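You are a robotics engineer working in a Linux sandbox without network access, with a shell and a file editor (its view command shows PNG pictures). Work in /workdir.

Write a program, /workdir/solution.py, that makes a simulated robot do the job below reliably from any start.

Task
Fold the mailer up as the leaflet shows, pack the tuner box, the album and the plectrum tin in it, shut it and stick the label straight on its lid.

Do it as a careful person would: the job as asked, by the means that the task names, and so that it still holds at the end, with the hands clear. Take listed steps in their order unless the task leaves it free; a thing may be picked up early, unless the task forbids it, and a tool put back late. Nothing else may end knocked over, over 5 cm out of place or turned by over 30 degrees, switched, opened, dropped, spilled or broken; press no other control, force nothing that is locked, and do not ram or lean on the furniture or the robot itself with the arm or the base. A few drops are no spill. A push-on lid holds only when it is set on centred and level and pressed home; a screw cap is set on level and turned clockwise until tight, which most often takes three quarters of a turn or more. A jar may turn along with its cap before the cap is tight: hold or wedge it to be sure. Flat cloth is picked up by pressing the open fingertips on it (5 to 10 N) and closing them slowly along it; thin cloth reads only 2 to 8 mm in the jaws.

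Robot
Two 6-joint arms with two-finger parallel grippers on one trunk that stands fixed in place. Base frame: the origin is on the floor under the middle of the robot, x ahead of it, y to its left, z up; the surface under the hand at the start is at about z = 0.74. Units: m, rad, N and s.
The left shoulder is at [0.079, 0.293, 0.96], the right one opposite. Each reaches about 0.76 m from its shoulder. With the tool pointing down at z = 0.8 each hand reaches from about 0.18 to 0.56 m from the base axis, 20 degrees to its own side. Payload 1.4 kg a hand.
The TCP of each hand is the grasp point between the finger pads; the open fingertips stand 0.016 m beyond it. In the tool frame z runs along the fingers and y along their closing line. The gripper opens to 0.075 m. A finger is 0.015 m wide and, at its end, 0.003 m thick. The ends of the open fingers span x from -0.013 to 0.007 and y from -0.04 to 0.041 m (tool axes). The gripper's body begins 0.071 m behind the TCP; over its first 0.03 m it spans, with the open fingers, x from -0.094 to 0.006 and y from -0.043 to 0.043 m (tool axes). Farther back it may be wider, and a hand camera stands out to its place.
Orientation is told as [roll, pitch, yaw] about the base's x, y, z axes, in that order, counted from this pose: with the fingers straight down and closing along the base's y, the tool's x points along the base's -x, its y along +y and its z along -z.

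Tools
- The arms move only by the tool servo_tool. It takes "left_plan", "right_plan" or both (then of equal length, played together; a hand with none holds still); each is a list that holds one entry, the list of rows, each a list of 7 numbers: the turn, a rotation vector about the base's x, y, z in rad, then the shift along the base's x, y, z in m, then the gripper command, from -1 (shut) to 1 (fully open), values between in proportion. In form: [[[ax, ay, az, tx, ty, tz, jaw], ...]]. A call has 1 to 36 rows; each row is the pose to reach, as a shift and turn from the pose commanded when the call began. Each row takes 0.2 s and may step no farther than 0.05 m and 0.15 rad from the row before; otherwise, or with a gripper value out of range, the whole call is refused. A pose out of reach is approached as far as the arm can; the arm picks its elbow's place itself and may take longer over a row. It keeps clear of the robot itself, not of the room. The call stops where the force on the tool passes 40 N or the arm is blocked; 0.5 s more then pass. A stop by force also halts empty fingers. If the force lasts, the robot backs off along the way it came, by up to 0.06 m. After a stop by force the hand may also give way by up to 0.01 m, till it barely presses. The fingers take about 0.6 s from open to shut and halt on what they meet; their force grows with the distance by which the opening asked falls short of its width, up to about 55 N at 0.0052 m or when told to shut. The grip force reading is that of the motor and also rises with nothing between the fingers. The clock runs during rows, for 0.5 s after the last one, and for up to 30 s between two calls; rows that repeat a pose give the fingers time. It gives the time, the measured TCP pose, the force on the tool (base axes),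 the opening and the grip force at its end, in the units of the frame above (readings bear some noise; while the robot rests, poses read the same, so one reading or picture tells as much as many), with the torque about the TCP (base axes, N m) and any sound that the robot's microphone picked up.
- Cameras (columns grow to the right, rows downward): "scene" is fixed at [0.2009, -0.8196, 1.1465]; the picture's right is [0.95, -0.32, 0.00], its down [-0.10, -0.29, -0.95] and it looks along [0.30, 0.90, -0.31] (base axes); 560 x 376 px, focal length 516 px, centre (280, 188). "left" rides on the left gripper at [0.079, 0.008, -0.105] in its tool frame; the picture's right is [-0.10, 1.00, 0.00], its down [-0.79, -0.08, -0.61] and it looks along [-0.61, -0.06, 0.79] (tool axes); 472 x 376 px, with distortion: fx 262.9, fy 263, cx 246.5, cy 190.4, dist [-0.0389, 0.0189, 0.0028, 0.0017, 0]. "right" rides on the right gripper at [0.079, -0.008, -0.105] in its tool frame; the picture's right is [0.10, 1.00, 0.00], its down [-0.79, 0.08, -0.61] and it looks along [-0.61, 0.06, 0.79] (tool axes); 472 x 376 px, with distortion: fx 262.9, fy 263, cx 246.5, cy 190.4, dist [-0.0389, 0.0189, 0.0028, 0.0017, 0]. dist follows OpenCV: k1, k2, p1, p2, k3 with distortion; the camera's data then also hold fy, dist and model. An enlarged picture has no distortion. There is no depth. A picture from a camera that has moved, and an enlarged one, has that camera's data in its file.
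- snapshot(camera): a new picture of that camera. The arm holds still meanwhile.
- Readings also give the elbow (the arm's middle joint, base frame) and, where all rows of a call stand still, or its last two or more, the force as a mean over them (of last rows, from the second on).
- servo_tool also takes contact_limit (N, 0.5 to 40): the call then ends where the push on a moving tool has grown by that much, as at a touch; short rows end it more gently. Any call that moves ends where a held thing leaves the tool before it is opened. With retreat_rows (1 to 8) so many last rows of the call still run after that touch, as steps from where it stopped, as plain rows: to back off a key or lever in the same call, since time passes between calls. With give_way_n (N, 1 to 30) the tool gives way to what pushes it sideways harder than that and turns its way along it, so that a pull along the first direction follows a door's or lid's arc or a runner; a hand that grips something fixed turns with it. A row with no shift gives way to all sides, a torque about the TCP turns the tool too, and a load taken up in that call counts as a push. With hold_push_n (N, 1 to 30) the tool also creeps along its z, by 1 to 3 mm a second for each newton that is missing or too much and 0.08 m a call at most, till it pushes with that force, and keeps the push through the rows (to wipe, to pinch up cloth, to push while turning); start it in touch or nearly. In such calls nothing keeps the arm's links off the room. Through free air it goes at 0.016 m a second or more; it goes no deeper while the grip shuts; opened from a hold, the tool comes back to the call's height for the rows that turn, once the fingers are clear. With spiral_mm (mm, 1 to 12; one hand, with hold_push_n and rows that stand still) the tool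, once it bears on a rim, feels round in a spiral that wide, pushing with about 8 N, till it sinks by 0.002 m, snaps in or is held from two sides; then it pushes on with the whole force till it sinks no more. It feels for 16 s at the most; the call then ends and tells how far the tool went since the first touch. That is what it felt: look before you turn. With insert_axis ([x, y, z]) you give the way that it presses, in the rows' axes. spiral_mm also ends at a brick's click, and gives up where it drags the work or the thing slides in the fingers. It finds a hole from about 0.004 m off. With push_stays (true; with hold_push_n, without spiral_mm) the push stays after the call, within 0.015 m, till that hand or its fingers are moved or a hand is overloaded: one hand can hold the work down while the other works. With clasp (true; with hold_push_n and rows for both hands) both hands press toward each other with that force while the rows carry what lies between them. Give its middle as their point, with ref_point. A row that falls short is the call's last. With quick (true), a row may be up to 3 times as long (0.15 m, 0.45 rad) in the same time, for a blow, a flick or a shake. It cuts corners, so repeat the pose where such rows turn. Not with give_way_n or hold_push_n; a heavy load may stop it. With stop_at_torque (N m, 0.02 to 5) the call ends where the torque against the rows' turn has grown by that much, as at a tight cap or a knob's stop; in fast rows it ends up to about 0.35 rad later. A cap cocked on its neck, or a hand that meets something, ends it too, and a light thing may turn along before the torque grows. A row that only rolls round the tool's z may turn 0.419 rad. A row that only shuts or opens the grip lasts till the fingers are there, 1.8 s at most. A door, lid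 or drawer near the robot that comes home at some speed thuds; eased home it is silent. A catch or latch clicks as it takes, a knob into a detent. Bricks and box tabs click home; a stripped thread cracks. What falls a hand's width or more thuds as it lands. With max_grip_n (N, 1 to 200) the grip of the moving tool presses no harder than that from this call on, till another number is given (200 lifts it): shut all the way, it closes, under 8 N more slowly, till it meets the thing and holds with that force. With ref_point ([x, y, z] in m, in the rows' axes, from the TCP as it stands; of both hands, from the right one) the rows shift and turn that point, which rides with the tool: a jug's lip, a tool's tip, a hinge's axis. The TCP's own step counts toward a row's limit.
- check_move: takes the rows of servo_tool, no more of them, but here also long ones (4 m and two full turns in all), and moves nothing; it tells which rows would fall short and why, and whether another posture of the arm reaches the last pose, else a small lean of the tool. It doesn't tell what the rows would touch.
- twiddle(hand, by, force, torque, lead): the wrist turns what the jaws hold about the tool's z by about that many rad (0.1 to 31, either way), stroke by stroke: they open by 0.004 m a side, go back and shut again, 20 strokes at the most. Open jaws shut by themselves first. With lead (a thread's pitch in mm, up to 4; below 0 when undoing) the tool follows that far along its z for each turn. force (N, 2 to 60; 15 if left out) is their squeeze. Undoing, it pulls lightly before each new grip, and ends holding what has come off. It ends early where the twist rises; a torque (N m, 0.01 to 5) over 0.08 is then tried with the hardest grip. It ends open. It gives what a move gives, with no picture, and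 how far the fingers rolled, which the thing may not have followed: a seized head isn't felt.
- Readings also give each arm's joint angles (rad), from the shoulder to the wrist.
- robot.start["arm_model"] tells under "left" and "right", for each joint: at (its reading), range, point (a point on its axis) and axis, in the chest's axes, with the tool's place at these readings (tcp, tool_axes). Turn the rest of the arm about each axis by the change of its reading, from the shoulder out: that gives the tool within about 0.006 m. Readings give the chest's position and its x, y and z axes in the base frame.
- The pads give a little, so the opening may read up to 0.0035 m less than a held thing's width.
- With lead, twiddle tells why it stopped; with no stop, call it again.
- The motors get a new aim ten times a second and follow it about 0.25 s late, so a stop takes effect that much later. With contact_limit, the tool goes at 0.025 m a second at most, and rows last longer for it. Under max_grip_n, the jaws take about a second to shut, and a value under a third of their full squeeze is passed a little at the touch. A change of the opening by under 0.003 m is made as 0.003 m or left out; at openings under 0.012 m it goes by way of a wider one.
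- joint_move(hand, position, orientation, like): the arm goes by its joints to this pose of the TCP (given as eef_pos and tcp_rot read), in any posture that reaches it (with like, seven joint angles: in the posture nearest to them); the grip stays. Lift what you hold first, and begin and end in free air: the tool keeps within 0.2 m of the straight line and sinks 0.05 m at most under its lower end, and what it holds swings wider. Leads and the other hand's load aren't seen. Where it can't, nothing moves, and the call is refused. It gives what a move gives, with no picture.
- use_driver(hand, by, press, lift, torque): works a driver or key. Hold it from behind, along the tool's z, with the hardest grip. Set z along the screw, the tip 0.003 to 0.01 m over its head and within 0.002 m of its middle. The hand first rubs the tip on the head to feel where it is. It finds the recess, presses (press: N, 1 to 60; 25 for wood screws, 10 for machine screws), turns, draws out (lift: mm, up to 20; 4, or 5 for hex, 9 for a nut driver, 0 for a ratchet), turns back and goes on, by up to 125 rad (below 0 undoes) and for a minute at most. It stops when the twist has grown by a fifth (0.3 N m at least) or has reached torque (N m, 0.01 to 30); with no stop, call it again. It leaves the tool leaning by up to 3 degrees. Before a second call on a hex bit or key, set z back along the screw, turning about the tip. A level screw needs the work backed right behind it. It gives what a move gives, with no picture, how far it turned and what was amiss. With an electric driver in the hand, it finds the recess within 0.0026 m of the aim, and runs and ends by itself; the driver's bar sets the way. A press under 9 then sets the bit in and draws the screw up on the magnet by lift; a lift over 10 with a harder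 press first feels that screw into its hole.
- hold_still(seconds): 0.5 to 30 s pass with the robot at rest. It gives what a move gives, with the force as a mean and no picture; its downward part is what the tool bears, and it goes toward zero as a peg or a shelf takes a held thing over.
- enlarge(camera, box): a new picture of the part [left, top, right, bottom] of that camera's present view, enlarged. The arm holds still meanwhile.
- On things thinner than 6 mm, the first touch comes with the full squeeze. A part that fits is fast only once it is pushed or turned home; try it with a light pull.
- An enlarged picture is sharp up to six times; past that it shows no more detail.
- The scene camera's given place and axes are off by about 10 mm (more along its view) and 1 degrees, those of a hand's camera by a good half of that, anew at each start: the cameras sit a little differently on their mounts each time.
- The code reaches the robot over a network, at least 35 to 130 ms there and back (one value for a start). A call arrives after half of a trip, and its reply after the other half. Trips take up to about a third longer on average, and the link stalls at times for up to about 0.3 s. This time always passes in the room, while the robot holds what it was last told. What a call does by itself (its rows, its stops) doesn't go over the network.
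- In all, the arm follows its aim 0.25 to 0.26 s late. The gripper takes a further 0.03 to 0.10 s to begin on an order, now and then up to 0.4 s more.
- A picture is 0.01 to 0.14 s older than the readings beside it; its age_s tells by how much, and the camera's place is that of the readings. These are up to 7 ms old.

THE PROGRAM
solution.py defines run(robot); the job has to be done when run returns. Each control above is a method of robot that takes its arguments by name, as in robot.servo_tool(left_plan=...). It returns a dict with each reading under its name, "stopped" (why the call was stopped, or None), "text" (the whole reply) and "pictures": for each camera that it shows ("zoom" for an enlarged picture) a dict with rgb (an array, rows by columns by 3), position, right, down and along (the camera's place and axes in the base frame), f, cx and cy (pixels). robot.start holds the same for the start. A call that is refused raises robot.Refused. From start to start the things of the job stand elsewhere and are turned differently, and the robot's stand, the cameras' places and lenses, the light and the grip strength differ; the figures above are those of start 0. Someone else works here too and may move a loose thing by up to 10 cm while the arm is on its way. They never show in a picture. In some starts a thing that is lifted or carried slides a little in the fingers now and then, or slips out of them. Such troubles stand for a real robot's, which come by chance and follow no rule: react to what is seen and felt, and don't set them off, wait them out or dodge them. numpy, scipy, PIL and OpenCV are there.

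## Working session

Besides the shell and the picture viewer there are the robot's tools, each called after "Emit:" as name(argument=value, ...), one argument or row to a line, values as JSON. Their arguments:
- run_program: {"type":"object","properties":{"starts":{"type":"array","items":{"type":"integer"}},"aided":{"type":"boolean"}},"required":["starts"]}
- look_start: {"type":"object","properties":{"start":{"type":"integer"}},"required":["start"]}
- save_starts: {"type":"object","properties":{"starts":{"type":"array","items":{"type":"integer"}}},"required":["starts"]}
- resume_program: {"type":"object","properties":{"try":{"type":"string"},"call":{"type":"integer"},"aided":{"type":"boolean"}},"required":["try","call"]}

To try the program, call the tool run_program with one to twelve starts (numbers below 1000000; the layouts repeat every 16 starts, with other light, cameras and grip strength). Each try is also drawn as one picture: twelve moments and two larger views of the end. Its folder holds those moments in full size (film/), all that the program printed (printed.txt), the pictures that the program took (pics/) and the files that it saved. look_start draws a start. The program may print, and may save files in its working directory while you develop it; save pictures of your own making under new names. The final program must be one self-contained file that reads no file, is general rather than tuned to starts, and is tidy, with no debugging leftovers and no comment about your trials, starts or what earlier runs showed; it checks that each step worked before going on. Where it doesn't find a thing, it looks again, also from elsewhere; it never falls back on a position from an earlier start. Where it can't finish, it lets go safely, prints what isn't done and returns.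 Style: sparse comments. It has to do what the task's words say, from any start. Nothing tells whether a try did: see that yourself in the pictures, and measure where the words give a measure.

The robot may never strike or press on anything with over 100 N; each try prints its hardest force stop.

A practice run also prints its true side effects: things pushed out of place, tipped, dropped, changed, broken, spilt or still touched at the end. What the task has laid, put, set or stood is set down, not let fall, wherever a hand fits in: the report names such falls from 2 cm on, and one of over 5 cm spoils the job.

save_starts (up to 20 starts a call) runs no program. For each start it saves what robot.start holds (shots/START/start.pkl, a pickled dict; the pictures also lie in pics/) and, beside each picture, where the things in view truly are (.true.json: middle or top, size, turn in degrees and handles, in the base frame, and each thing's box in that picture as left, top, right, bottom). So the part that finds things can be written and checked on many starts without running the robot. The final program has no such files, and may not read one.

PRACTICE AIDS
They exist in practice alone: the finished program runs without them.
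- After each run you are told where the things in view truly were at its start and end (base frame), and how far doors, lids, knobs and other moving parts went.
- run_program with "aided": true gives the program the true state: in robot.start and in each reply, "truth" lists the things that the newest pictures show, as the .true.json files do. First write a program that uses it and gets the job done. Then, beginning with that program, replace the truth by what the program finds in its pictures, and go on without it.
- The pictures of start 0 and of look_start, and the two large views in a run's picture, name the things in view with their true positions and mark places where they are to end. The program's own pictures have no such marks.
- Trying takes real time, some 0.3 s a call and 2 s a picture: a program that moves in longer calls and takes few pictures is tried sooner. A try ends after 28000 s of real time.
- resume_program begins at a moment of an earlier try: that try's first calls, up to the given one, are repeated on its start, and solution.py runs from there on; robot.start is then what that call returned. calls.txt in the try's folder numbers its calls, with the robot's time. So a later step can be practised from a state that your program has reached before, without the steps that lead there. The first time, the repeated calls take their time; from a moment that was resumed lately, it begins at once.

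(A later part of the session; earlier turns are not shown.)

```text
truly, at the start (base frame, m): mailer middle [0.417, 0.002, 0.741], turned -85.0 degrees; tuner box middle [0.536, 0.285, 0.749], turned -3.0 degrees; mailer inside top [0.421, 0.002, 0.743], turned -85.0 degrees; album middle [0.648, 0.322, 0.748], turned 68.0 degrees; plectrum tin middle [0.404, 0.314, 0.748], turned 26.0 degrees; label middle [0.591, -0.22, 0.815], turned -90.0 degrees; mailer front wall middle [0.32, -0.007, 0.741], turned to 0.0 degrees (shut 90.0, open 0.0); mailer right front ear middle [0.332, -0.141, 0.741], turned to -0.0 degrees (shut 90.0, open 0.0); mailer left inner wall middle [0.4, 0.21, 0.741], turned to 0.0 degrees (shut 90.0, open 0.0); mailer left wall top middle [0.403, 0.176, 0.741], turned to 0.0 degrees (shut 90.0, open 0.0); mailer left front ear middle [0.309, 0.128, 0.741], turned to -0.0 degrees (shut 90.0, open 0.0); mailer left outer wall middle [0.405, 0.141, 0.741], turned to 0.0 degrees (shut 90.0, open 0.0); mailer right outer wall middle [0.429, -0.138, 0.741], turned to 0.0 degrees (shut 90.0, open 0.0); mailer right wall top middle [0.432, -0.173, 0.741], turned to 0.0 degrees (shut 90.0, open 0.0); mailer right inner wall middle [0.434, -0.207, 0.741], turned to 0.0 degrees (shut 90.0, open 0.0); mailer left back ear middle [0.502, 0.144, 0.741], turned to 0.0 degrees (shut 90.0, open 0.0)
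truly, at the end (base frame, m): mailer middle [0.384, 0.024, 0.741], turned -94.0 degrees; label middle [0.385, 0.003, 0.804], turned -92.0 degrees; mailer left wall top middle [0.391, 0.129, 0.805], turned to 90.3 degrees (shut 90.0, open 0.0); mailer right wall top middle [0.376, -0.081, 0.805], turned to 86.7 degrees (shut 90.0, open 0.0); mailer left front ear middle [0.354, 0.131, 0.772], turned to 89.6 degrees (shut 90.0, open 0.0); mailer left lid wing middle [0.39, 0.12, 0.779], turned to 92.6 degrees (shut 90.0, open 0.0); mailer left outer wall middle [0.392, 0.132, 0.773], turned to 89.6 degrees (shut 90.0, open 0.0); mailer left inner wall middle [0.391, 0.125, 0.773], turned to 89.0 degrees (shut 90.0, open 0.0); mailer right lid wing middle [0.377, -0.072, 0.779], turned to 92.6 degrees (shut 90.0, open 0.0); mailer right outer wall middle [0.376, -0.084, 0.773], turned to 89.6 degrees (shut 90.0, open 0.0); mailer right inner wall middle [0.377, -0.077, 0.774], turned to 92.6 degrees (shut 90.0, open 0.0); mailer lid middle [0.384, 0.024, 0.802], turned to 90.8 degrees (shut 90.0, open 0.0); mailer front wall middle [0.317, 0.029, 0.773], turned to 89.2 degrees (shut 90.0, open 0.0); mailer tuck flap middle [0.32, 0.028, 0.772], turned to 88.8 degrees (shut 90.0, open 0.0)
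truly, parts that move: mailer front wall turns from 90 (shut) to 0 (open) degrees: 0 at the start, -0.1 to 142.6 on the way, 89.2 at the end; mailer right front ear turns from 90 (shut) to 0 (open) degrees: -0 at the start, -13.5 to 149.1 on the way, 89.6 at the end; mailer left inner wall turns from 90 (shut) to 0 (open) degrees: 0 at the start, 0 to 108.2 on the way, 89 at the end; mailer left wall top turns from 90 (shut) to 0 (open) degrees: 0 at the start, 0 to 98.2 on the way, 90.3 at the end; mailer left front ear turns from 90 (shut) to 0 (open) degrees: -0 at the start, -13.5 to 144.1 on the way, 89.6 at the end; mailer left outer wall turns from 90 (shut) to 0 (open) degrees: 0 at the start, 0 to 90.3 on the way, 89.6 at the end; mailer right outer wall turns from 90 (shut) to 0 (open) degrees: 0 at the start, 0 to 90 on the way, 89.6 at the end; mailer right wall top turns from 90 (shut) to 0 (open) degrees: 0 at the start, 0 to 98.2 on the way, 86.7 at the end
DONE 20

start 136: the program ran to its end; ended at 1669 s after 804 calls; force stops 3, the hardest at 40 N; side effects: none; picture: runs/102_start136/film.png
truly, at the start (base frame, m): mailer middle [0.334, -0.023, 0.741], turned -75.0 degrees; tuner box middle [0.42, 0.273, 0.749], turned -60.0 degrees; mailer inside top [0.337, -0.022, 0.743], turned -75.0 degrees; album middle [0.568, 0.243, 0.748], turned 164.0 degrees; plectrum tin middle [0.284, 0.309, 0.748], turned 4.0 degrees; label middle [0.532, -0.329, 0.815], turned -93.0 degrees; mailer front wall middle [0.239, -0.047, 0.741], turned to 0.0 degrees (shut 90.0, open 0.0); mailer left inner wall middle [0.281, 0.18, 0.741], turned to 0.0 degrees (shut 90.0, open 0.0); mailer left wall top middle [0.29, 0.146, 0.741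], turned to 0.0 degrees (shut 90.0, open 0.0); mailer left outer wall middle [0.299, 0.113, 0.741], turned to 0.0 degrees (shut 90.0, open 0.0); mailer left back ear middle [0.393, 0.132, 0.741], turned to 0.0 degrees (shut 90.0, open 0.0); mailer right front ear middle [0.274, -0.178, 0.741], turned to -0.0 degrees (shut 90.0, open 0.0); mailer left front ear middle [0.206, 0.083, 0.741], turned to -0.0 degrees (shut 90.0, open 0.0); mailer right outer wall middle [0.369, -0.158, 0.741], turned to 0.0 degrees (shut 90.0, open 0.0); mailer back wall middle [0.429, 0.002, 0.741], turned to -0.0 degrees (shut 90.0, open 0.0); mailer right wall top middle [0.377, -0.192, 0.741], turned to 0.0 degrees (shut 90.0, open 0.0)
truly, at the end (base frame, m): label middle [0.338, -0.013, 0.804], turned -94.0 degrees; mailer left wall top middle [0.343, 0.116, 0.804], turned to 90.8 degrees (shut 90.0, open 0.0); mailer right wall top middle [0.331, -0.094, 0.804], turned to 91.9 degrees (shut 90.0, open 0.0); mailer left lid wing middle [0.342, 0.107, 0.779], turned to 92.5 degrees (shut 90.0, open 0.0); mailer left outer wall middle [0.343, 0.119, 0.773], turned to 89.6 degrees (shut 90.0, open 0.0); mailer left inner wall middle [0.343, 0.112, 0.773], turned to 88.5 degrees (shut 90.0, open 0.0); mailer right lid wing middle [0.331, -0.085, 0.779], turned to 92.7 degrees (shut 90.0, open 0.0); mailer right outer wall middle [0.331, -0.097, 0.773], turned to 89.6 degrees (shut 90.0, open 0.0); mailer right inner wall middle [0.331, -0.09, 0.773], turned to 87.5 degrees (shut 90.0, open 0.0); mailer lid middle [0.337, 0.011, 0.802], turned to 90.9 degrees (shut 90.0, open 0.0); mailer front wall middle [0.27, 0.015, 0.773], turned to 89.2 degrees (shut 90.0, open 0.0); mailer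 tuck flap middle [0.273, 0.015, 0.772], turned to 88.8 degrees (shut 90.0, open 0.0)
truly, parts that move: mailer front wall turns from 90 (shut) to 0 (open) degrees: 0 at the start, 0 to 147.3 on the way, 89.2 at the end; mailer left inner wall turns from 90 (shut) to 0 (open) degrees: 0 at the start, 0 to 109.6 on the way, 88.5 at the end; mailer left wall top turns from 90 (shut) to 0 (open) degrees: 0 at the start, 0 to 98.1 on the way, 90.8 at the end; mailer left outer wall turns from 90 (shut) to 0 (open) degrees: 0 at the start, -0.1 to 90.3 on the way, 89.6 at the end; mailer left back ear turns from 90 (shut) to 0 (open) degrees: 0 at the start, -27.8 to 150.5 on the way, 89.6 at the end; mailer right front ear turns from 90 (shut) to 0 (open) degrees: -0 at the start, -26.5 to 147.7 on the way, 89.6 at the end; mailer left front ear turns from 90 (shut) to 0 (open) degrees: -0 at the start, -26.5 to 145.4 on the way, 89.6 at the end; mailer right outer wall turns from 90 (shut) to 0 (open) degrees: 0 at the start, 0 to 90.4 on the way, 89.6 at the end
DONE 20

start 140: the program ran to its end; ended at 1726 s after 817 calls; force stops 0; side effects: none; picture: runs/102_start140/film.png
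truly, at the start (base frame, m): mailer middle [0.352, -0.069, 0.741], turned -92.0 degrees; tuner box middle [0.377, 0.244, 0.749], turned 17.0 degrees; mailer inside top [0.356, -0.069, 0.743], turned -92.0 degrees; album middle [0.518, 0.217, 0.748], turned -145.0 degrees; plectrum tin middle [0.254, 0.236, 0.748], turned 54.0 degrees; label middle [0.497, -0.344, 0.815], turned -101.0 degrees; mailer front wall middle [0.255, -0.066, 0.741], turned to 0.0 degrees (shut 90.0, open 0.0); mailer right front ear middle [0.251, -0.201, 0.741], turned to -0.0 degrees (shut 90.0, open 0.0); mailer left front ear middle [0.26, 0.069, 0.741], turned to -0.0 degrees (shut 90.0, open 0.0); mailer right outer wall middle [0.347, -0.209, 0.741], turned to 0.0 degrees (shut 90.0, open 0.0); mailer left outer wall middle [0.357, 0.071, 0.741], turned to 0.0 degrees (shut 90.0, open 0.0); mailer back wall middle [0.45, -0.073, 0.741], turned to -0.0 degrees (shut 90.0, open 0.0); mailer right wall top middle [0.346, -0.244, 0.741], turned to 0.0 degrees (shut 90.0, open 0.0); mailer left wall top middle [0.358, 0.106, 0.741], turned to 0.0 degrees (shut 90.0, open 0.0); mailer right inner wall middle [0.345, -0.278, 0.741], turned to 0.0 degrees (shut 90.0, open 0.0); mailer right back ear middle [0.444, -0.207, 0.741], turned to 0.0 degrees (shut 90.0, open 0.0)
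truly, at the end (base frame, m): label middle [0.356, -0.012, 0.804], turned -92.0 degrees; mailer left wall top middle [0.357, 0.115, 0.804], turned to 92.1 degrees (shut 90.0, open 0.0); mailer right wall top middle [0.348, -0.095, 0.804], turned to 92.5 degrees (shut 90.0, open 0.0); mailer left lid wing middle [0.356, 0.105, 0.779], turned to 93.5 degrees (shut 90.0, open 0.0); mailer left outer wall middle [0.357, 0.118, 0.773], turned to 89.6 degrees (shut 90.0, open 0.0); mailer left inner wall middle [0.357, 0.111, 0.773], turned to 87.3 degrees (shut 90.0, open 0.0); mailer right lid wing middle [0.348, -0.086, 0.779], turned to 92.3 degrees (shut 90.0, open 0.0); mailer right outer wall middle [0.348, -0.099, 0.773], turned to 89.6 degrees (shut 90.0, open 0.0); mailer right inner wall middle [0.348, -0.092, 0.773], turned to 86.8 degrees (shut 90.0, open 0.0); mailer lid middle [0.353, 0.01, 0.802], turned to 90.8 degrees (shut 90.0, open 0.0); mailer front wall middle [0.286, 0.012, 0.773], turned to 89.2 degrees (shut 90.0, open 0.0); mailer tuck flap middle [0.289, 0.012, 0.772], turned to 88.8 degrees (shut 90.0, open 0.0); mailer back wall middle [0.418, 0.007, 0.773], turned to 91.2 degrees (shut 90.0, open 0.0)
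truly, parts that move: mailer front wall turns from 90 (shut) to 0 (open) degrees: 0 at the start, 0 to 145.6 on the way, 89.2 at the end; mailer right front ear turns from 90 (shut) to 0 (open) degrees: -0 at the start, -21.7 to 150 on the way, 89.6 at the end; mailer left front ear turns from 90 (shut) to 0 (open) degrees: -0 at the start, -21.7 to 140.7 on the way, 89.6 at the end; mailer right outer wall turns from 90 (shut) to 0 (open) degrees: 0 at the start, 0 to 90.5 on the way, 89.6 at the end; mailer left outer wall turns from 90 (shut) to 0 (open) degrees: 0 at the start, -0.1 to 90.4 on the way, 89.6 at the end; mailer back wall turns from 90 (shut) to 0 (open) degrees: -0 at the start, -0 to 147.9 on the way, 91.2 at the end; mailer right wall top turns from 90 (shut) to 0 (open) degrees: 0 at the start, 0 to 98.2 on the way, 92.5 at the end; mailer left wall top turns from 90 (shut) to 0 (open) degrees: 0 at the start, 0 to 97.9 on the way, 92.1 at the end
DONE 20

start 142: the program ran to its end; ended at 2018 s after 984 calls; force stops 0; side effects: none; picture: runs/102_start142/film.png
truly, at the start (base frame, m): mailer middle [0.417, 0.032, 0.741], turned -97.0 degrees; tuner box middle [0.447, 0.366, 0.749], turned 156.0 degrees; mailer inside top [0.421, 0.031, 0.743], turned -97.0 degrees; album middle [0.633, 0.252, 0.748], turned 25.0 degrees; plectrum tin middle [0.334, 0.29, 0.748], turned -149.0 degrees; label middle [0.595, -0.215, 0.815], turned -100.0 degrees; mailer right front ear middle [0.304, -0.09, 0.741], turned to -0.0 degrees (shut 90.0, open 0.0); mailer right outer wall middle [0.399, -0.107, 0.741], turned to 0.0 degrees (shut 90.0, open 0.0); mailer right wall top middle [0.394, -0.142, 0.741], turned to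 0.0 degrees (shut 90.0, open 0.0); mailer left front ear middle [0.338, 0.178, 0.741], turned to -0.0 degrees (shut 90.0, open 0.0); mailer right inner wall middle [0.39, -0.176, 0.741], turned to 0.0 degrees (shut 90.0, open 0.0); mailer front wall middle [0.32, 0.044, 0.741], turned to 0.0 degrees (shut 90.0, open 0.0); mailer left wall top middle [0.439, 0.205, 0.741], turned to 0.0 degrees (shut 90.0, open 0.0); mailer left inner wall middle [0.444, 0.239, 0.741], turned to 0.0 degrees (shut 90.0, open 0.0); mailer left outer wall middle [0.435, 0.17, 0.741], turned to 0.0 degrees (shut 90.0, open 0.0); mailer right back ear middle [0.495, -0.115, 0.741], turned to 0.0 degrees (shut 90.0, open 0.0)
truly, at the end (base frame, m): label middle [0.355, 0.0, 0.804], turned -88.0 degrees; mailer right wall top middle [0.354, -0.082, 0.804], turned to 92.3 degrees (shut 90.0, open 0.0); mailer left wall top middle [0.349, 0.128, 0.804], turned to 91.6 degrees (shut 90.0, open 0.0); mailer right lid wing middle [0.354, -0.072, 0.779], turned to 93.3 degrees (shut 90.0, open 0.0); mailer right outer wall middle [0.354, -0.085, 0.773], turned to 89.6 degrees (shut 90.0, open 0.0); mailer right inner wall middle [0.354, -0.078, 0.773], turned to 87.0 degrees (shut 90.0, open 0.0); mailer left lid wing middle [0.349, 0.119, 0.779], turned to 93.2 degrees (shut 90.0, open 0.0); mailer left outer wall middle [0.349, 0.132, 0.773], turned to 89.6 degrees (shut 90.0, open 0.0); mailer left inner wall middle [0.349, 0.125, 0.773], turned to 87.8 degrees (shut 90.0, open 0.0); mailer lid middle [0.352, 0.023, 0.802], turned to 90.8 degrees (shut 90.0, open 0.0); mailer front wall middle [0.285, 0.021, 0.773], turned to 89.2 degrees (shut 90.0, open 0.0); mailer tuck flap middle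 [0.288, 0.022, 0.772], turned to 88.8 degrees (shut 90.0, open 0.0)
truly, parts that move: mailer right front ear turns from 90 (shut) to 0 (open) degrees: -0 at the start, -16.9 to 153.6 on the way, 89.6 at the end; mailer right outer wall turns from 90 (shut) to 0 (open) degrees: 0 at the start, 0 to 90.3 on the way, 89.6 at the end; mailer right wall top turns from 90 (shut) to 0 (open) degrees: 0 at the start, 0 to 98.2 on the way, 92.3 at the end; mailer left front ear turns from 90 (shut) to 0 (open) degrees: -0 at the start, -16.9 to 142.6 on the way, 89.6 at the end; mailer right inner wall turns from 90 (shut) to 0 (open) degrees: 0 at the start, -0.1 to 108.7 on the way, 87 at the end; mailer front wall turns from 90 (shut) to 0 (open) degrees: 0 at the start, 0 to 143.8 on the way, 89.2 at the end; mailer left wall top turns from 90 (shut) to 0 (open) degrees: 0 at the start, 0 to 98.5 on the way, 91.6 at the end; mailer left inner wall turns from 90 (shut) to 0 (open) degrees: 0 at the start, -0.1 to 110 on the way, 87.8 at the end
DONE 20

start 144: the program ran to its end; ended at 1634 s after 757 calls; force stops 0; side effects: none; picture: runs/102_start144/film.png
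truly, at the start (base frame, m): mailer middle [0.388, -0.068, 0.741], turned -99.0 degrees; tuner box middle [0.375, 0.299, 0.749], turned -35.0 degrees; mailer inside top [0.392, -0.069, 0.743], turned -99.0 degrees; album middle [0.529, 0.209, 0.748], turned -82.0 degrees; plectrum tin middle [0.264, 0.238, 0.748], turned -91.0 degrees; label middle [0.512, -0.298, 0.815], turned -105.0 degrees; mailer front wall middle [0.292, -0.053, 0.741], turned to 0.0 degrees (shut 90.0, open 0.0); mailer left front ear middle [0.314, 0.08, 0.742], turned to 0.0 degrees (shut 90.0, open 0.0); mailer left wall top middle [0.416, 0.105, 0.742], turned to 0.0 degrees (shut 90.0, open 0.0); mailer left inner wall middle [0.421, 0.139, 0.742], turned to 0.0 degrees (shut 90.0, open 0.0); mailer right front ear middle [0.272, -0.186, 0.741], turned to 0.0 degrees (shut 90.0, open 0.0); mailer left outer wall middle [0.41, 0.07, 0.741], turned to 0.0 degrees (shut 90.0, open 0.0); mailer right outer wall middle [0.366, -0.206, 0.742], turned to 0.0 degrees (shut 90.0, open 0.0); mailer back wall middle [0.485, -0.083, 0.741], turned to 0.0 degrees (shut 90.0, open 0.0); mailer right wall top middle [0.361, -0.241, 0.742], turned to 0.0 degrees (shut 90.0, open 0.0); mailer right back ear middle [0.463, -0.216, 0.741], turned to 0.0 degrees (shut 90.0, open 0.0)
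truly, at the end (base frame, m): label middle [0.361, 0.001, 0.804], turned -89.0 degrees; mailer left wall top middle [0.36, 0.13, 0.804], turned to 92.4 degrees (shut 90.0, open 0.0); mailer right wall top middle [0.361, -0.08, 0.804], turned to 92.7 degrees (shut 90.0, open 0.0); mailer left lid wing middle [0.359, 0.121, 0.779], turned to 92.6 degrees (shut 90.0, open 0.0); mailer left outer wall middle [0.36, 0.133, 0.773], turned to 89.6 degrees (shut 90.0, open 0.0); mailer left inner wall middle [0.36, 0.126, 0.773], turned to 86.9 degrees (shut 90.0, open 0.0); mailer right front ear middle [0.324, -0.08, 0.772], turned to 89.6 degrees (shut 90.0, open 0.0); mailer right lid wing middle [0.36, -0.071, 0.779], turned to 92.7 degrees (shut 90.0, open 0.0); mailer right outer wall middle [0.361, -0.084, 0.773], turned to 89.6 degrees (shut 90.0, open 0.0); mailer right inner wall middle [0.361, -0.077, 0.773], turned to 86.7 degrees (shut 90.0, open 0.0); mailer lid middle [0.361, 0.025, 0.802], turned to 90.9 degrees (shut 90.0, open 0.0); mailer front wall middle [0.293, 0.025, 0.773], turned to 89.2 degrees (shut 90.0, open 0.0); mailer tuck flap middle [0.296, 0.025, 0.772], turned to 88.7 degrees (shut 90.0, open 0.0); mailer back wall middle [0.426, 0.025, 0.773], turned to 91.1 degrees (shut 90.0, open 0.0); label feeder middle [0.537, -0.305, 0.777], turned -105.0 degrees
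truly, parts that move: mailer front wall turns from 90 (shut) to 0 (open) degrees: 0 at the start, 0 to 147.4 on the way, 89.2 at the end; mailer left front ear turns from 90 (shut) to 0 (open) degrees: 0 at the start, -26.9 to 139 on the way, 89.6 at the end; mailer left wall top turns from 90 (shut) to 0 (open) degrees: 0 at the start, 0 to 98 on the way, 92.4 at the end; mailer left inner wall turns from 90 (shut) to 0 (open) degrees: 0 at the start, -0.1 to 111.5 on the way, 86.9 at the end; mailer right front ear turns from 90 (shut) to 0 (open) degrees: 0 at the start, -26.9 to 152.9 on the way, 89.6 at the end; mailer left outer wall turns from 90 (shut) to 0 (open) degrees: 0 at the start, -0.1 to 90.3 on the way, 89.6 at the end; mailer right outer wall turns from 90 (shut) to 0 (open) degrees: 0 at the start, -0.1 to 90.4 on the way, 89.6 at the end; mailer back wall turns from 90 (shut) to 0 (open) degrees: 0 at the start, 0 to 147.8 on the way, 91.1 at the end
DONE 20

start 155: the program ran to its end; ended at 1656 s after 765 calls; force stops 0; side effects: none; picture: runs/102_start155/film.png
truly, at the start (base frame, m): mailer middle [0.451, 0.023, 0.741], turned -124.0 degrees; tuner box middle [0.515, 0.325, 0.749], turned -86.0 degrees; mailer inside top [0.454, 0.021, 0.743], turned -124.0 degrees; album middle [0.69, 0.208, 0.748], turned -127.0 degrees; plectrum tin middle [0.363, 0.254, 0.748], turned 112.0 degrees; label middle [0.523, -0.302, 0.815], turned -99.0 degrees; mailer right wall top middle [0.352, -0.121, 0.741], turned to 0.0 degrees (shut 90.0, open 0.0); mailer right outer wall middle [0.372, -0.092, 0.741], turned to 0.0 degrees (shut 90.0, open 0.0); mailer right front ear middle [0.295, -0.034, 0.741], turned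 to -0.0 degrees (shut 90.0, open 0.0); mailer right inner wall middle [0.333, -0.149, 0.741], turned to 0.0 degrees (shut 90.0, open 0.0); mailer right back ear middle [0.455, -0.143, 0.741], turned to 0.0 degrees (shut 90.0, open 0.0); mailer front wall middle [0.37, 0.078, 0.741], turned to 0.0 degrees (shut 90.0, open 0.0); mailer back wall middle [0.532, -0.032, 0.741], turned to -0.0 degrees (shut 90.0, open 0.0); mailer left front ear middle [0.447, 0.189, 0.741], turned to -0.0 degrees (shut 90.0, open 0.0); mailer right lid wing middle [0.545, -0.187, 0.741], turned to 0.0 degrees (shut 90.0, open 0.0); mailer left outer wall middle [0.53, 0.139, 0.741], turned to 0.0 degrees (shut 90.0, open 0.0)
truly, at the end (base frame, m): label middle [0.34, -0.004, 0.804], turned -94.0 degrees; mailer left wall top middle [0.344, 0.127, 0.804], turned to 91.9 degrees (shut 90.0, open 0.0); mailer right wall top middle [0.334, -0.083, 0.804], turned to 92.7 degrees (shut 90.0, open 0.0); mailer left lid wing middle [0.343, 0.118, 0.779], turned to 92.1 degrees (shut 90.0, open 0.0); mailer left outer wall middle [0.344, 0.131, 0.773], turned to 89.6 degrees (shut 90.0, open 0.0); mailer left inner wall middle [0.344, 0.123, 0.773], turned to 87.4 degrees (shut 90.0, open 0.0); mailer right front ear middle [0.297, -0.081, 0.772], turned to 89.6 degrees (shut 90.0, open 0.0); mailer right lid wing middle [0.334, -0.073, 0.779], turned to 92.8 degrees (shut 90.0, open 0.0); mailer right outer wall middle [0.334, -0.086, 0.773], turned to 89.6 degrees (shut 90.0, open 0.0); mailer right inner wall middle [0.334, -0.079, 0.773], turned to 86.7 degrees (shut 90.0, open 0.0); mailer lid middle [0.339, 0.022, 0.802], turned to 90.8 degrees (shut 90.0, open 0.0); mailer front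 wall middle [0.272, 0.025, 0.773], turned to 89.2 degrees (shut 90.0, open 0.0); mailer tuck flap middle [0.275, 0.025, 0.772], turned to 88.8 degrees (shut 90.0, open 0.0); mailer back wall middle [0.405, 0.019, 0.773], turned to 91.2 degrees (shut 90.0, open 0.0)
truly, parts that move: mailer right wall top turns from 90 (shut) to 0 (open) degrees: 0 at the start, 0 to 98.4 on the way, 92.7 at the end; mailer right outer wall turns from 90 (shut) to 0 (open) degrees: 0 at the start, 0 to 90.4 on the way, 89.6 at the end; mailer right front ear turns from 90 (shut) to 0 (open) degrees: -0 at the start, -18.5 to 152.7 on the way, 89.6 at the end; mailer right inner wall turns from 90 (shut) to 0 (open) degrees: 0 at the start, 0 to 110.4 on the way, 86.7 at the end; mailer right back ear turns from 90 (shut) to 0 (open) degrees: 0 at the start, -13.5 to 156.8 on the way, 89.6 at the end; mailer front wall turns from 90 (shut) to 0 (open) degrees: 0 at the start, 0 to 144.4 on the way, 89.2 at the end; mailer back wall turns from 90 (shut) to 0 (open) degrees: -0 at the start, -0 to 147.8 on the way, 91.2 at the end; mailer left front ear turns from 90 (shut) to 0 (open) degrees: -0 at the start, -18.5 to 142.7 on the way, 89.6 at the end
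DONE 20

start 157: the program ran to its end; ended at 1848 s after 876 calls; force stops 0; side effects: none; picture: runs/102_start157/film.png
truly, at the start (base frame, m): mailer middle [0.337, -0.132, 0.741], turned -63.0 degrees; tuner box middle [0.33, 0.212, 0.749], turned -102.0 degrees; mailer inside top [0.341, -0.13, 0.743], turned -63.0 degrees; album middle [0.486, 0.19, 0.748], turned 24.0 degrees; plectrum tin middle [0.23, 0.155, 0.748], turned 2.0 degrees; label middle [0.479, -0.434, 0.815], turned -84.0 degrees; mailer right outer wall middle [0.401, -0.256, 0.741], turned to 0.0 degrees (shut 90.0, open 0.0); mailer front wall middle [0.25, -0.177, 0.741], turned to 0.0 degrees (shut 90.0, open 0.0); mailer right front ear middle [0.313, -0.296, 0.741], turned to -0.0 degrees (shut 90.0, open 0.0); mailer left inner wall middle [0.241, 0.054, 0.741], turned to 0.0 degrees (shut 90.0, open 0.0); mailer right wall top middle [0.417, -0.287, 0.741], turned to 0.0 degrees (shut 90.0, open 0.0); mailer left wall top middle [0.257, 0.023, 0.741], turned to 0.0 degrees (shut 90.0, open 0.0); mailer left outer wall middle [0.273, -0.008, 0.741], turned to 0.0 degrees (shut 90.0, open 0.0); mailer right back ear middle [0.485, -0.207, 0.741], turned to 0.0 degrees (shut 90.0, open 0.0); mailer back wall middle [0.425, -0.087, 0.741], turned to -0.0 degrees (shut 90.0, open 0.0); mailer right inner wall middle [0.433, -0.318, 0.741], turned to 0.0 degrees (shut 90.0, open 0.0)
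truly, at the end (base frame, m): label middle [0.357, -0.004, 0.804], turned -95.0 degrees; mailer left wall top middle [0.367, 0.123, 0.804], turned to 92.2 degrees (shut 90.0, open 0.0); mailer right wall top middle [0.348, -0.087, 0.805], turned to 88.5 degrees (shut 90.0, open 0.0); mailer left lid wing middle [0.366, 0.114, 0.779], turned to 92.4 degrees (shut 90.0, open 0.0); mailer left outer wall middle [0.368, 0.126, 0.773], turned to 89.6 degrees (shut 90.0, open 0.0); mailer left inner wall middle [0.367, 0.119, 0.773], turned to 87.1 degrees (shut 90.0, open 0.0); mailer right lid wing middle [0.348, -0.077, 0.779], turned to 92.9 degrees (shut 90.0, open 0.0); mailer right outer wall middle [0.348, -0.09, 0.773], turned to 89.6 degrees (shut 90.0, open 0.0); mailer right inner wall middle [0.348, -0.083, 0.774], turned to 90.9 degrees (shut 90.0, open 0.0); mailer lid middle [0.358, 0.018, 0.802], turned to 90.8 degrees (shut 90.0, open 0.0); mailer front wall middle [0.291, 0.024, 0.773], turned to 89.2 degrees (shut 90.0, open 0.0); mailer tuck flap middle [0.294, 0.024, 0.772], turned to 88.8 degrees (shut 90.0, open 0.0)
truly, parts that move: mailer right outer wall turns from 90 (shut) to 0 (open) degrees: 0 at the start, 0 to 90.4 on the way, 89.6 at the end; mailer front wall turns from 90 (shut) to 0 (open) degrees: 0 at the start, 0 to 146.4 on the way, 89.2 at the end; mailer right front ear turns from 90 (shut) to 0 (open) degrees: -0 at the start, -24 to 150.9 on the way, 89.6 at the end; mailer left inner wall turns from 90 (shut) to 0 (open) degrees: 0 at the start, 0 to 111.7 on the way, 87.1 at the end; mailer right wall top turns from 90 (shut) to 0 (open) degrees: 0 at the start, 0 to 98.2 on the way, 88.5 at the end; mailer left wall top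 turns from 90 (shut) to 0 (open) degrees: 0 at the start, -0.3 to 97.8 on the way, 92.2 at the end; mailer left outer wall turns from 90 (shut) to 0 (open) degrees: 0 at the start, 0 to 90.4 on the way, 89.6 at the end; mailer right back ear turns from 90 (shut) to 0 (open) degrees: 0 at the start, -11 to 150.7 on the way, 89.6 at the end
DONE 20

start 159: the program ran to its end; ended at 1717 s after 781 calls; force stops 1, the hardest at 40 N; side effects: none; picture: runs/102_start159/film.png
truly, at the start (base frame, m): mailer middle [0.325, -0.094, 0.741], turned -110.0 degrees; tuner box middle [0.369, 0.216, 0.749], turned -56.0 degrees; mailer inside top [0.329, -0.096, 0.743], turned -110.0 degrees; album middle [0.554, 0.086, 0.748], turned -31.0 degrees; plectrum tin middle [0.247, 0.179, 0.748], turned -79.0 degrees; label middle [0.528, -0.445, 0.815], turned -85.0 degrees; mailer right outer wall middle [0.276, -0.225, 0.741], turned to 0.0 degrees (shut 90.0, open 0.0); mailer front wall middle [0.233, -0.06, 0.741], turned to 0.0 degrees (shut 90.0, open 0.0); mailer back wall middle [0.417, -0.128, 0.741], turned to -0.0 degrees (shut 90.0, open 0.0); mailer left front ear middle [0.281, 0.066, 0.741], turned to -0.0 degrees (shut 90.0, open 0.0); mailer right front ear middle [0.187, -0.187, 0.741], turned to -0.0 degrees (shut 90.0, open 0.0); mailer right wall top middle [0.264, -0.258, 0.741], turned to 0.0 degrees (shut 90.0, open 0.0); mailer right back ear middle [0.368, -0.254, 0.741], turned to 0.0 degrees (shut 90.0, open 0.0); mailer left outer wall middle [0.374, 0.037, 0.741], turned to 0.0 degrees (shut 90.0, open 0.0); mailer left wall top middle [0.386, 0.07, 0.741], turned to 0.0 degrees (shut 90.0, open 0.0); mailer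 right inner wall middle [0.252, -0.29, 0.741], turned to 0.0 degrees (shut 90.0, open 0.0)
truly, at the end (base frame, m): label middle [0.349, 0.0, 0.804], turned -90.0 degrees; mailer left wall top middle [0.346, 0.132, 0.805], turned to 89.7 degrees (shut 90.0, open 0.0); mailer right wall top middle [0.347, -0.078, 0.804], turned to 92.0 degrees (shut 90.0, open 0.0); mailer left lid wing middle [0.346, 0.123, 0.779], turned to 92.6 degrees (shut 90.0, open 0.0); mailer left outer wall middle [0.346, 0.135, 0.773], turned to 89.6 degrees (shut 90.0, open 0.0); mailer left inner wall middle [0.346, 0.128, 0.774], turned to 89.6 degrees (shut 90.0, open 0.0); mailer right front ear middle [0.31, -0.078, 0.772], turned to 89.6 degrees (shut 90.0, open 0.0); mailer right lid wing middle [0.346, -0.069, 0.779], turned to 92.4 degrees (shut 90.0, open 0.0); mailer right outer wall middle [0.347, -0.082, 0.773], turned to 89.6 degrees (shut 90.0, open 0.0); mailer right inner wall middle [0.347, -0.075, 0.773], turned to 87.3 degrees (shut 90.0, open 0.0); mailer lid middle [0.347, 0.027, 0.802], turned to 90.9 degrees (shut 90.0, open 0.0); mailer front wall middle [0.28, 0.026, 0.773], turned to 89.2 degrees (shut 90.0, open 0.0); mailer tuck flap middle [0.283, 0.027, 0.772], turned to 88.7 degrees (shut 90.0, open 0.0)
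truly, parts that move: mailer right outer wall turns from 90 (shut) to 0 (open) degrees: 0 at the start, 0 to 90.4 on the way, 89.6 at the end; mailer front wall turns from 90 (shut) to 0 (open) degrees: 0 at the start, 0 to 145.5 on the way, 89.2 at the end; mailer back wall turns from 90 (shut) to 0 (open) degrees: -0 at the start, -0 to 148 on the way, 91.1 at the end; mailer left front ear turns from 90 (shut) to 0 (open) degrees: -0 at the start, -21.3 to 144.8 on the way, 89.6 at the end; mailer right front ear turns from 90 (shut) to 0 (open) degrees: -0 at the start, -21.3 to 151.5 on the way, 89.6 at the end; mailer right wall top turns from 90 (shut) to 0 (open) degrees: 0 at the start, 0 to 98.3 on the way, 92 at the end; mailer right back ear turns from 90 (shut) to 0 (open) degrees: 0 at the start, -13.4 to 158.3 on the way, 89.6 at the end; mailer left outer wall turns from 90 (shut) to 0 (open) degrees: 0 at the start, -0.1 to 90.4 on the way, 89.6 at the end
DONE 20

start 150: the program ran to its end; ended at 1780 s after 864 calls; force stops 2, the hardest at 40 N; side effects: none; picture: runs/102_start150/film.png
truly, at the start (base frame, m): mailer middle [0.333, -0.123, 0.741], turned -93.0 degrees; tuner box middle [0.37, 0.202, 0.749], turned 116.0 degrees; mailer inside top [0.337, -0.123, 0.743], turned -93.0 degrees; album middle [0.613, 0.132, 0.748], turned 165.0 degrees; plectrum tin middle [0.275, 0.187, 0.748], turned -89.0 degrees; label middle [0.505, -0.37, 0.815], turned -95.0 degrees; mailer left inner wall middle [0.345, 0.086, 0.741], turned to 0.0 degrees (shut 90.0, open 0.0); mailer right outer wall middle [0.324, -0.263, 0.741], turned to 0.0 degrees (shut 90.0, open 0.0); mailer left wall top middle [0.343, 0.052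, 0.741], turned to 0.0 degrees (shut 90.0, open 0.0); mailer right wall top middle [0.322, -0.297, 0.741], turned to 0.0 degrees (shut 90.0, open 0.0); mailer right back ear middle [0.421, -0.263, 0.741], turned to 0.0 degrees (shut 90.0, open 0.0); mailer left outer wall middle [0.341, 0.017, 0.741], turned to 0.0 degrees (shut 90.0, open 0.0); mailer back wall middle [0.431, -0.129, 0.741], turned to -0.0 degrees (shut 90.0, open 0.0); mailer left front ear middle [0.244, 0.017, 0.741], turned to -0.0 degrees (shut 90.0, open 0.0); mailer right front ear middle [0.228, -0.252, 0.741], turned to -0.0 degrees (shut 90.0, open 0.0); mailer right inner wall middle [0.32, -0.332, 0.741], turned to 0.0 degrees (shut 90.0, open 0.0)
truly, at the end (base frame, m): label middle [0.352, -0.005, 0.804], turned -93.0 degrees; mailer left wall top middle [0.356, 0.122, 0.804], turned to 92.6 degrees (shut 90.0, open 0.0); mailer right wall top middle [0.346, -0.088, 0.804], turned to 92.0 degrees (shut 90.0, open 0.0); mailer left lid wing middle [0.355, 0.113, 0.779], turned to 92.2 degrees (shut 90.0, open 0.0); mailer left outer wall middle [0.356, 0.126, 0.773], turned to 89.6 degrees (shut 90.0, open 0.0); mailer left inner wall middle [0.355, 0.119, 0.773], turned to 86.7 degrees (shut 90.0, open 0.0); mailer right lid wing middle [0.346, -0.079, 0.779], turned to 92.4 degrees (shut 90.0, open 0.0); mailer right outer wall middle [0.346, -0.091, 0.773], turned to 89.6 degrees (shut 90.0, open 0.0); mailer right inner wall middle [0.346, -0.084, 0.773], turned to 87.3 degrees (shut 90.0, open 0.0); mailer lid middle [0.351, 0.017, 0.802], turned to 90.8 degrees (shut 90.0, open 0.0); mailer front wall middle [0.284, 0.02, 0.773], turned to 89.2 degrees (shut 90.0, open 0.0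); mailer tuck flap middle [0.287, 0.02, 0.772], turned to 88.8 degrees (shut 90.0, open 0.0)
truly, parts that move: mailer left inner wall turns from 90 (shut) to 0 (open) degrees: 0 at the start, 0 to 105.2 on the way, 86.7 at the end; mailer right outer wall turns from 90 (shut) to 0 (open) degrees: 0 at the start, 0 to 90.4 on the way, 89.6 at the end; mailer left wall top turns from 90 (shut) to 0 (open) degrees: 0 at the start, 0 to 98.2 on the way, 92.6 at the end; mailer right wall top turns from 90 (shut) to 0 (open) degrees: 0 at the start, 0 to 98.2 on the way, 92 at the end; mailer right back ear turns from 90 (shut) to 0 (open) degrees: 0 at the start, -13.4 to 156.8 on the way, 89.6 at the end; mailer left outer wall turns from 90 (shut) to 0 (open) degrees: 0 at the start, -0.1 to 90.4 on the way, 89.6 at the end; mailer back wall turns from 90 (shut) to 0 (open) degrees: -0 at the start, -0 to 147.8 on the way, 91.2 at the end; mailer left front ear turns from 90 (shut) to 0 (open) degrees: -0 at the start, -24.3 to 145.6 on the way, 89.6 at the end
DONE 20
```

```bash
cd /workdir; cat runs/102_start130/log.txt | tail -60; grep -E "FAILED|EXC|thud" runs/102_*/log.txt
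```

```text
== 1 find the blank | call 30 t 52 | 
== 2 find the things | call 44 t 92 | 
  look 87 3 share 0.87 moved [ 4. -4.] 1.3 err 
== 3 make room | call 87 t 168 | 
  look 116 3 share 0.83 moved [-1. -1.] -0.4 err front 5/None(1.0)
  look 151 3 share 0.85 moved [-0. -2.] -0.5 err front 15/None(1.0)
  look 175 3 share 0.87 moved [-5. -5.] 2.1 err front 87/None(0.9) fear_l -10/None(0.9) fear_r -10/None(0.9)
== 4 raise the front wall | call 175 t 340 | 
    plan back_plan l 0 [ 0  0  0  0  2  2  0  2  3  1  2 10  0  0 10 37 74  4]
    plan plan_hold r 0 [ 0 39]
  look 205 2 share 0.78 moved [ 4. -1.] -2.2 err back 6/None(0.2) wing_l 9/None(0.9)
  !! call 208 the right forearm leant on something, up to 4 N
  look 220 3 share 0.86 moved [5. 2.] -3.1 err back 88/None(0.2) lid 0/None(0.2) bear_l -14/None(0.9) wing_l 1/None(0.9) bear_r -14/None(0.8)
== 5 raise the back wall | call 220 t 459 | 
    plan front_ear_plan r 0 [67 65 65  0  1 17 18 11  1  0]
    plan front_ear_plan l 0 [ 0  0  0  0  0 27 32 23  8 44]
    plan front_ear_plan r 0 [67 65 65  0  1 17 19 36 74 99]
    sight 231 r 0.89 [-10.2   7.9   1.6]
  look 246 3 share 0.84 moved [4. 8.] 6.0 err front 84/None(0.9) fear_l 83/None(0.7) fear_r 1/None(0.6)
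    plan front_ear_plan l 0 [ 0  0  0  0  0  0  0  0  0 68]
    plan front_ear_plan r 0 [ 4  3  3  0  0  0  0 26 54 66]
  FAILED: a front ear was missed
  look 269 3 share 0.85 moved [0. 2.] -0.3 err front 84/None(0.9) fear_l 83/None(0.6) fear_r 1/None(0.5)
    plan front_ear_plan l 0 [ 0  0  0  0  0  0  0  0  0 63]
    plan front_ear_plan r 0 [ 5  4  4  0  0  0  0 26 53 65]
  FAILED: a front ear was missed
  look 293 3 share 0.85 moved [0. 2.] -0.6 err front 84/None(0.9) fear_l 82/None(0.6) fear_r 1/None(0.6)
  look 304 3 share 0.86 moved [-2.  2.] -0.2 err 
  look 310 3 share 0.85 moved [-1.  1.] -0.1 err front 89/None(0.9)
    plan front_ear_plan l 0 [ 1  6  4  4  4  4  4  1  0 56]
    plan front_ear_plan r 0 [10 10 11  0  0  1  1 26 62 78]
  FAILED: a front ear was missed
  look 334 3 share 0.85 moved [0. 1.] -0.2 err front 89/None(0.9) fear_l 83/None(0.6) fear_r 0/None(0.6)
    plan front_ear_plan r 0 [14 14 15  0  0  0  1  0  0  0]
    plan front_ear_plan l 0 [ 1  6  4  4  4  4  4  1  0 52]
    plan front_ear_plan r 0 [14 14 15  0  0  0  1 26 61 77]
  FAILED: a front ear was missed
STOPPED at 5 fold the front ears in a front ear was missed
runs/102_start130/log.txt:  FAILED: a front ear was missed
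runs/102_start130/log.txt:  FAILED: a front ear was missed
runs/102_start130/log.txt:  FAILED: a front ear was missed
runs/102_start130/log.txt:  FAILED: a front ear was missed
runs/102_start150/log.txt:  !! call 539 heard: thud
```

```bash
cd /workdir; grep -n "def " src/job.py; grep -n "def fold_front_ears" -B2 -A75 src/job.py
```

```text
6:    def expect(self, **angles):
9:    def lock(self, **angles):
13:    def finish(self, *arms):
17:    def open_off(self, arm, opening=0.03, back=0.06):
22:    def steady(self, holder, *plans):
39:    def take_station(self, edge=0.0):
58:    def prise_front(self):
83:    def raise_front(self):
108:    def lift_wing(self, plan):
121:    def raise_back(self):
151:    def bend_front_ears(self):
171:    def fold_front_ears(self):
176:    def fold_back_ear(self, arm):
196:    def stand_back(self, plan):
207:    def get_under(self, plan):
220:    def crimp_side(self, plan, clicks):
245:    def press_top(self, arm, wall):
262:    def fold_side(self, arm):
291:    def fold_tuck(self, arm):
312:    def crimp_tuck(self, arm):
323:    def fold_wing(self, arm):
339:    def back_up(self, plan):
351:    def ride_down(self, plan, early):
362:    def close_lid(self):
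390:    def let_go(self):
405:    def attempt(self, step, *args):
421:    def steps(self):
169-        return min(self.degrees("fear_l"), self.degrees("fear_r"))
170-
171:    def fold_front_ears(self):
172-        """An ear that stands out would stop its side wall from rising."""
173-        self.loose = dict(front=(66, 96), fear_l=(-15, 111), fear_r=(-15, 111))
174-        require(self.bend_front_ears() > 78 or self.bend_front_ears() > 72, "the front ears aren't in")
175-
176-    def fold_back_ear(self, arm):
177-        k, ear = arm.side, "bear_" + NAME[arm.side]
178-        self.loose = {"back": (51, 99), ear: (-15, 120)}
179-        if self.degrees(ear) > 78:
180-            return
181-        self.take_station()
182-        plan = self.back_ear_plan(arm)
183-        hold = self.plan_hold(self.other(arm), [(0.0, -k * 0.03), (0.0, -k * 0.05), (0.01, -k * 0.065)], self.things(), plan.swept(), self.way(0, k))
184-        self.approach(plan)
185-        self.hold(hold, 16)
186-        n = len(plan.Q)
187-        self.follow(plan, range(1, n))
188-        self.robot.hold_still(seconds=4)
189-        self.follow(plan, range(n - 2, max(n - 8, 0), -1), loaded=False)
190-        self.move({arm: Way(shift(arm.goal, -0.06 * arm.goal[:3, 2]))})
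191-        self.expect(**{ear: 90})
192-        self.let_up(hold)
193-        self.finish(hold.arm, arm)
194-        require(self.degrees(ear) > 72, "a back ear isn't in")
195-
196-    def stand_back(self, plan):
197-        arm = plan.arm
198-        self.approach(plan)
199-        self.follow(plan, (1, 2))
200-        self.move({arm: Way()}, hold=3)
201-        require(arm.width > 0.0008, "the lid's wing was missed")
202-        self.follow(plan, (3, 4))
203-        self.robot.hold_still(seconds=15)
204-        self.follow(plan, (5, 6))
205-        self.expect(back=87)
206-
207-    def get_under(self, plan):
208-        """Tips the mailer to get a finger under a side wall; moves the plan by as much as the mailer slid."""
209-        arm, k = plan.arm, plan.arm.side
210-        holder = self.other(arm)
211-        down, was = holder.goal, holder.at
212-        tip = turn(self.way(k, 0), self.spot(0, -k * 0.108), 4.5 * D) @ turn(self.way(0, 1), self.spot(0.0665, 0), 4 * D)
213-        self.follow(plan, [1])
214-        self.move({holder: [Way(push=NO_PUSH), Way(tip @ down, speed=0.004)]})
215-        self.follow(plan, [2], 0.005)
216-        self.move({holder: [Way(down, speed=0.004), Way(push=-STEADY * Z)], arm: Way(plan.poses[3], push=plan.aims[3].push, speed=0.004)})
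217-        slid = shift(turn(Z, was[:3, 3], logr(holder.at[:3, :3] @ was[:3, :3].T)[2]), (holder.at - was)[:3, 3] * [1, 1, 0])
218-        plan.poses, self.M = [slid @ T for T in plan.poses], slid @ self.M
219-
220-    def crimp_side(self, plan, clicks):
221-        """Squeezes the inner wall flat, then strokes and wrings it down until its tabs click; gives the wall's place."""
222-        arm, between_pads = plan.arm, [0, 0, -0.025]
223-        self.follow(plan, [-3], 0.005)
224-        self.follow(plan, [-2], 0.005, max_grip_n=200)
225-        self.move({arm: Way()}, hold=4)
226-        for _ in range(3):
227-            if arm.width > 0.012:  # the tabs drag on the floor
228-                self.move({arm: Way(shift(arm.goal, 0.004 * Z), speed=0.002)}, hold=3)
229-        require(0.005 < arm.width < 0.014, "a side wall was missed")
230-        self.move({arm: Way()}, hold=2, max_grip_n=14)
231-        self.move({arm: [Way(push=-10 * Z), Way(plan.poses[-1], speed=0.002)]})
232-        self.move({arm: Way(push=NO_PUSH)})
233-        arm.rest()
234-        T, wall = arm.goal, app(arm.at, between_pads)
235-        self.move({arm: Way(opening=0.02)}, hold=1, max_grip_n=200)
236-        for angle in (10, 13, 16, 18):
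237-            if self.clicks == clicks:
238-                self.move({arm: Way(opening=0.0)}, hold=4)
239-                self.move({arm: Way(turn(self.way(arm.side, 0), app(T, between_pads), angle * D) @ T, push=-10 * Z, speed=0.003)}, hold=2)
240-                wall = app(arm.at, between_pads)
241-                self.move({arm: [Way(push=NO_PUSH), Way(opening=0.02), Way(), Way(), Way(), Way(T)]})
242-        require(self.clicks > clicks, "a side wall didn't click home")
243-        return wall
244-
245-    def press_top(self, arm, wall):
246-        """Presses the shut fingertips on top of a side wall, near its inner edge, so that its tabs go fully home."""
```

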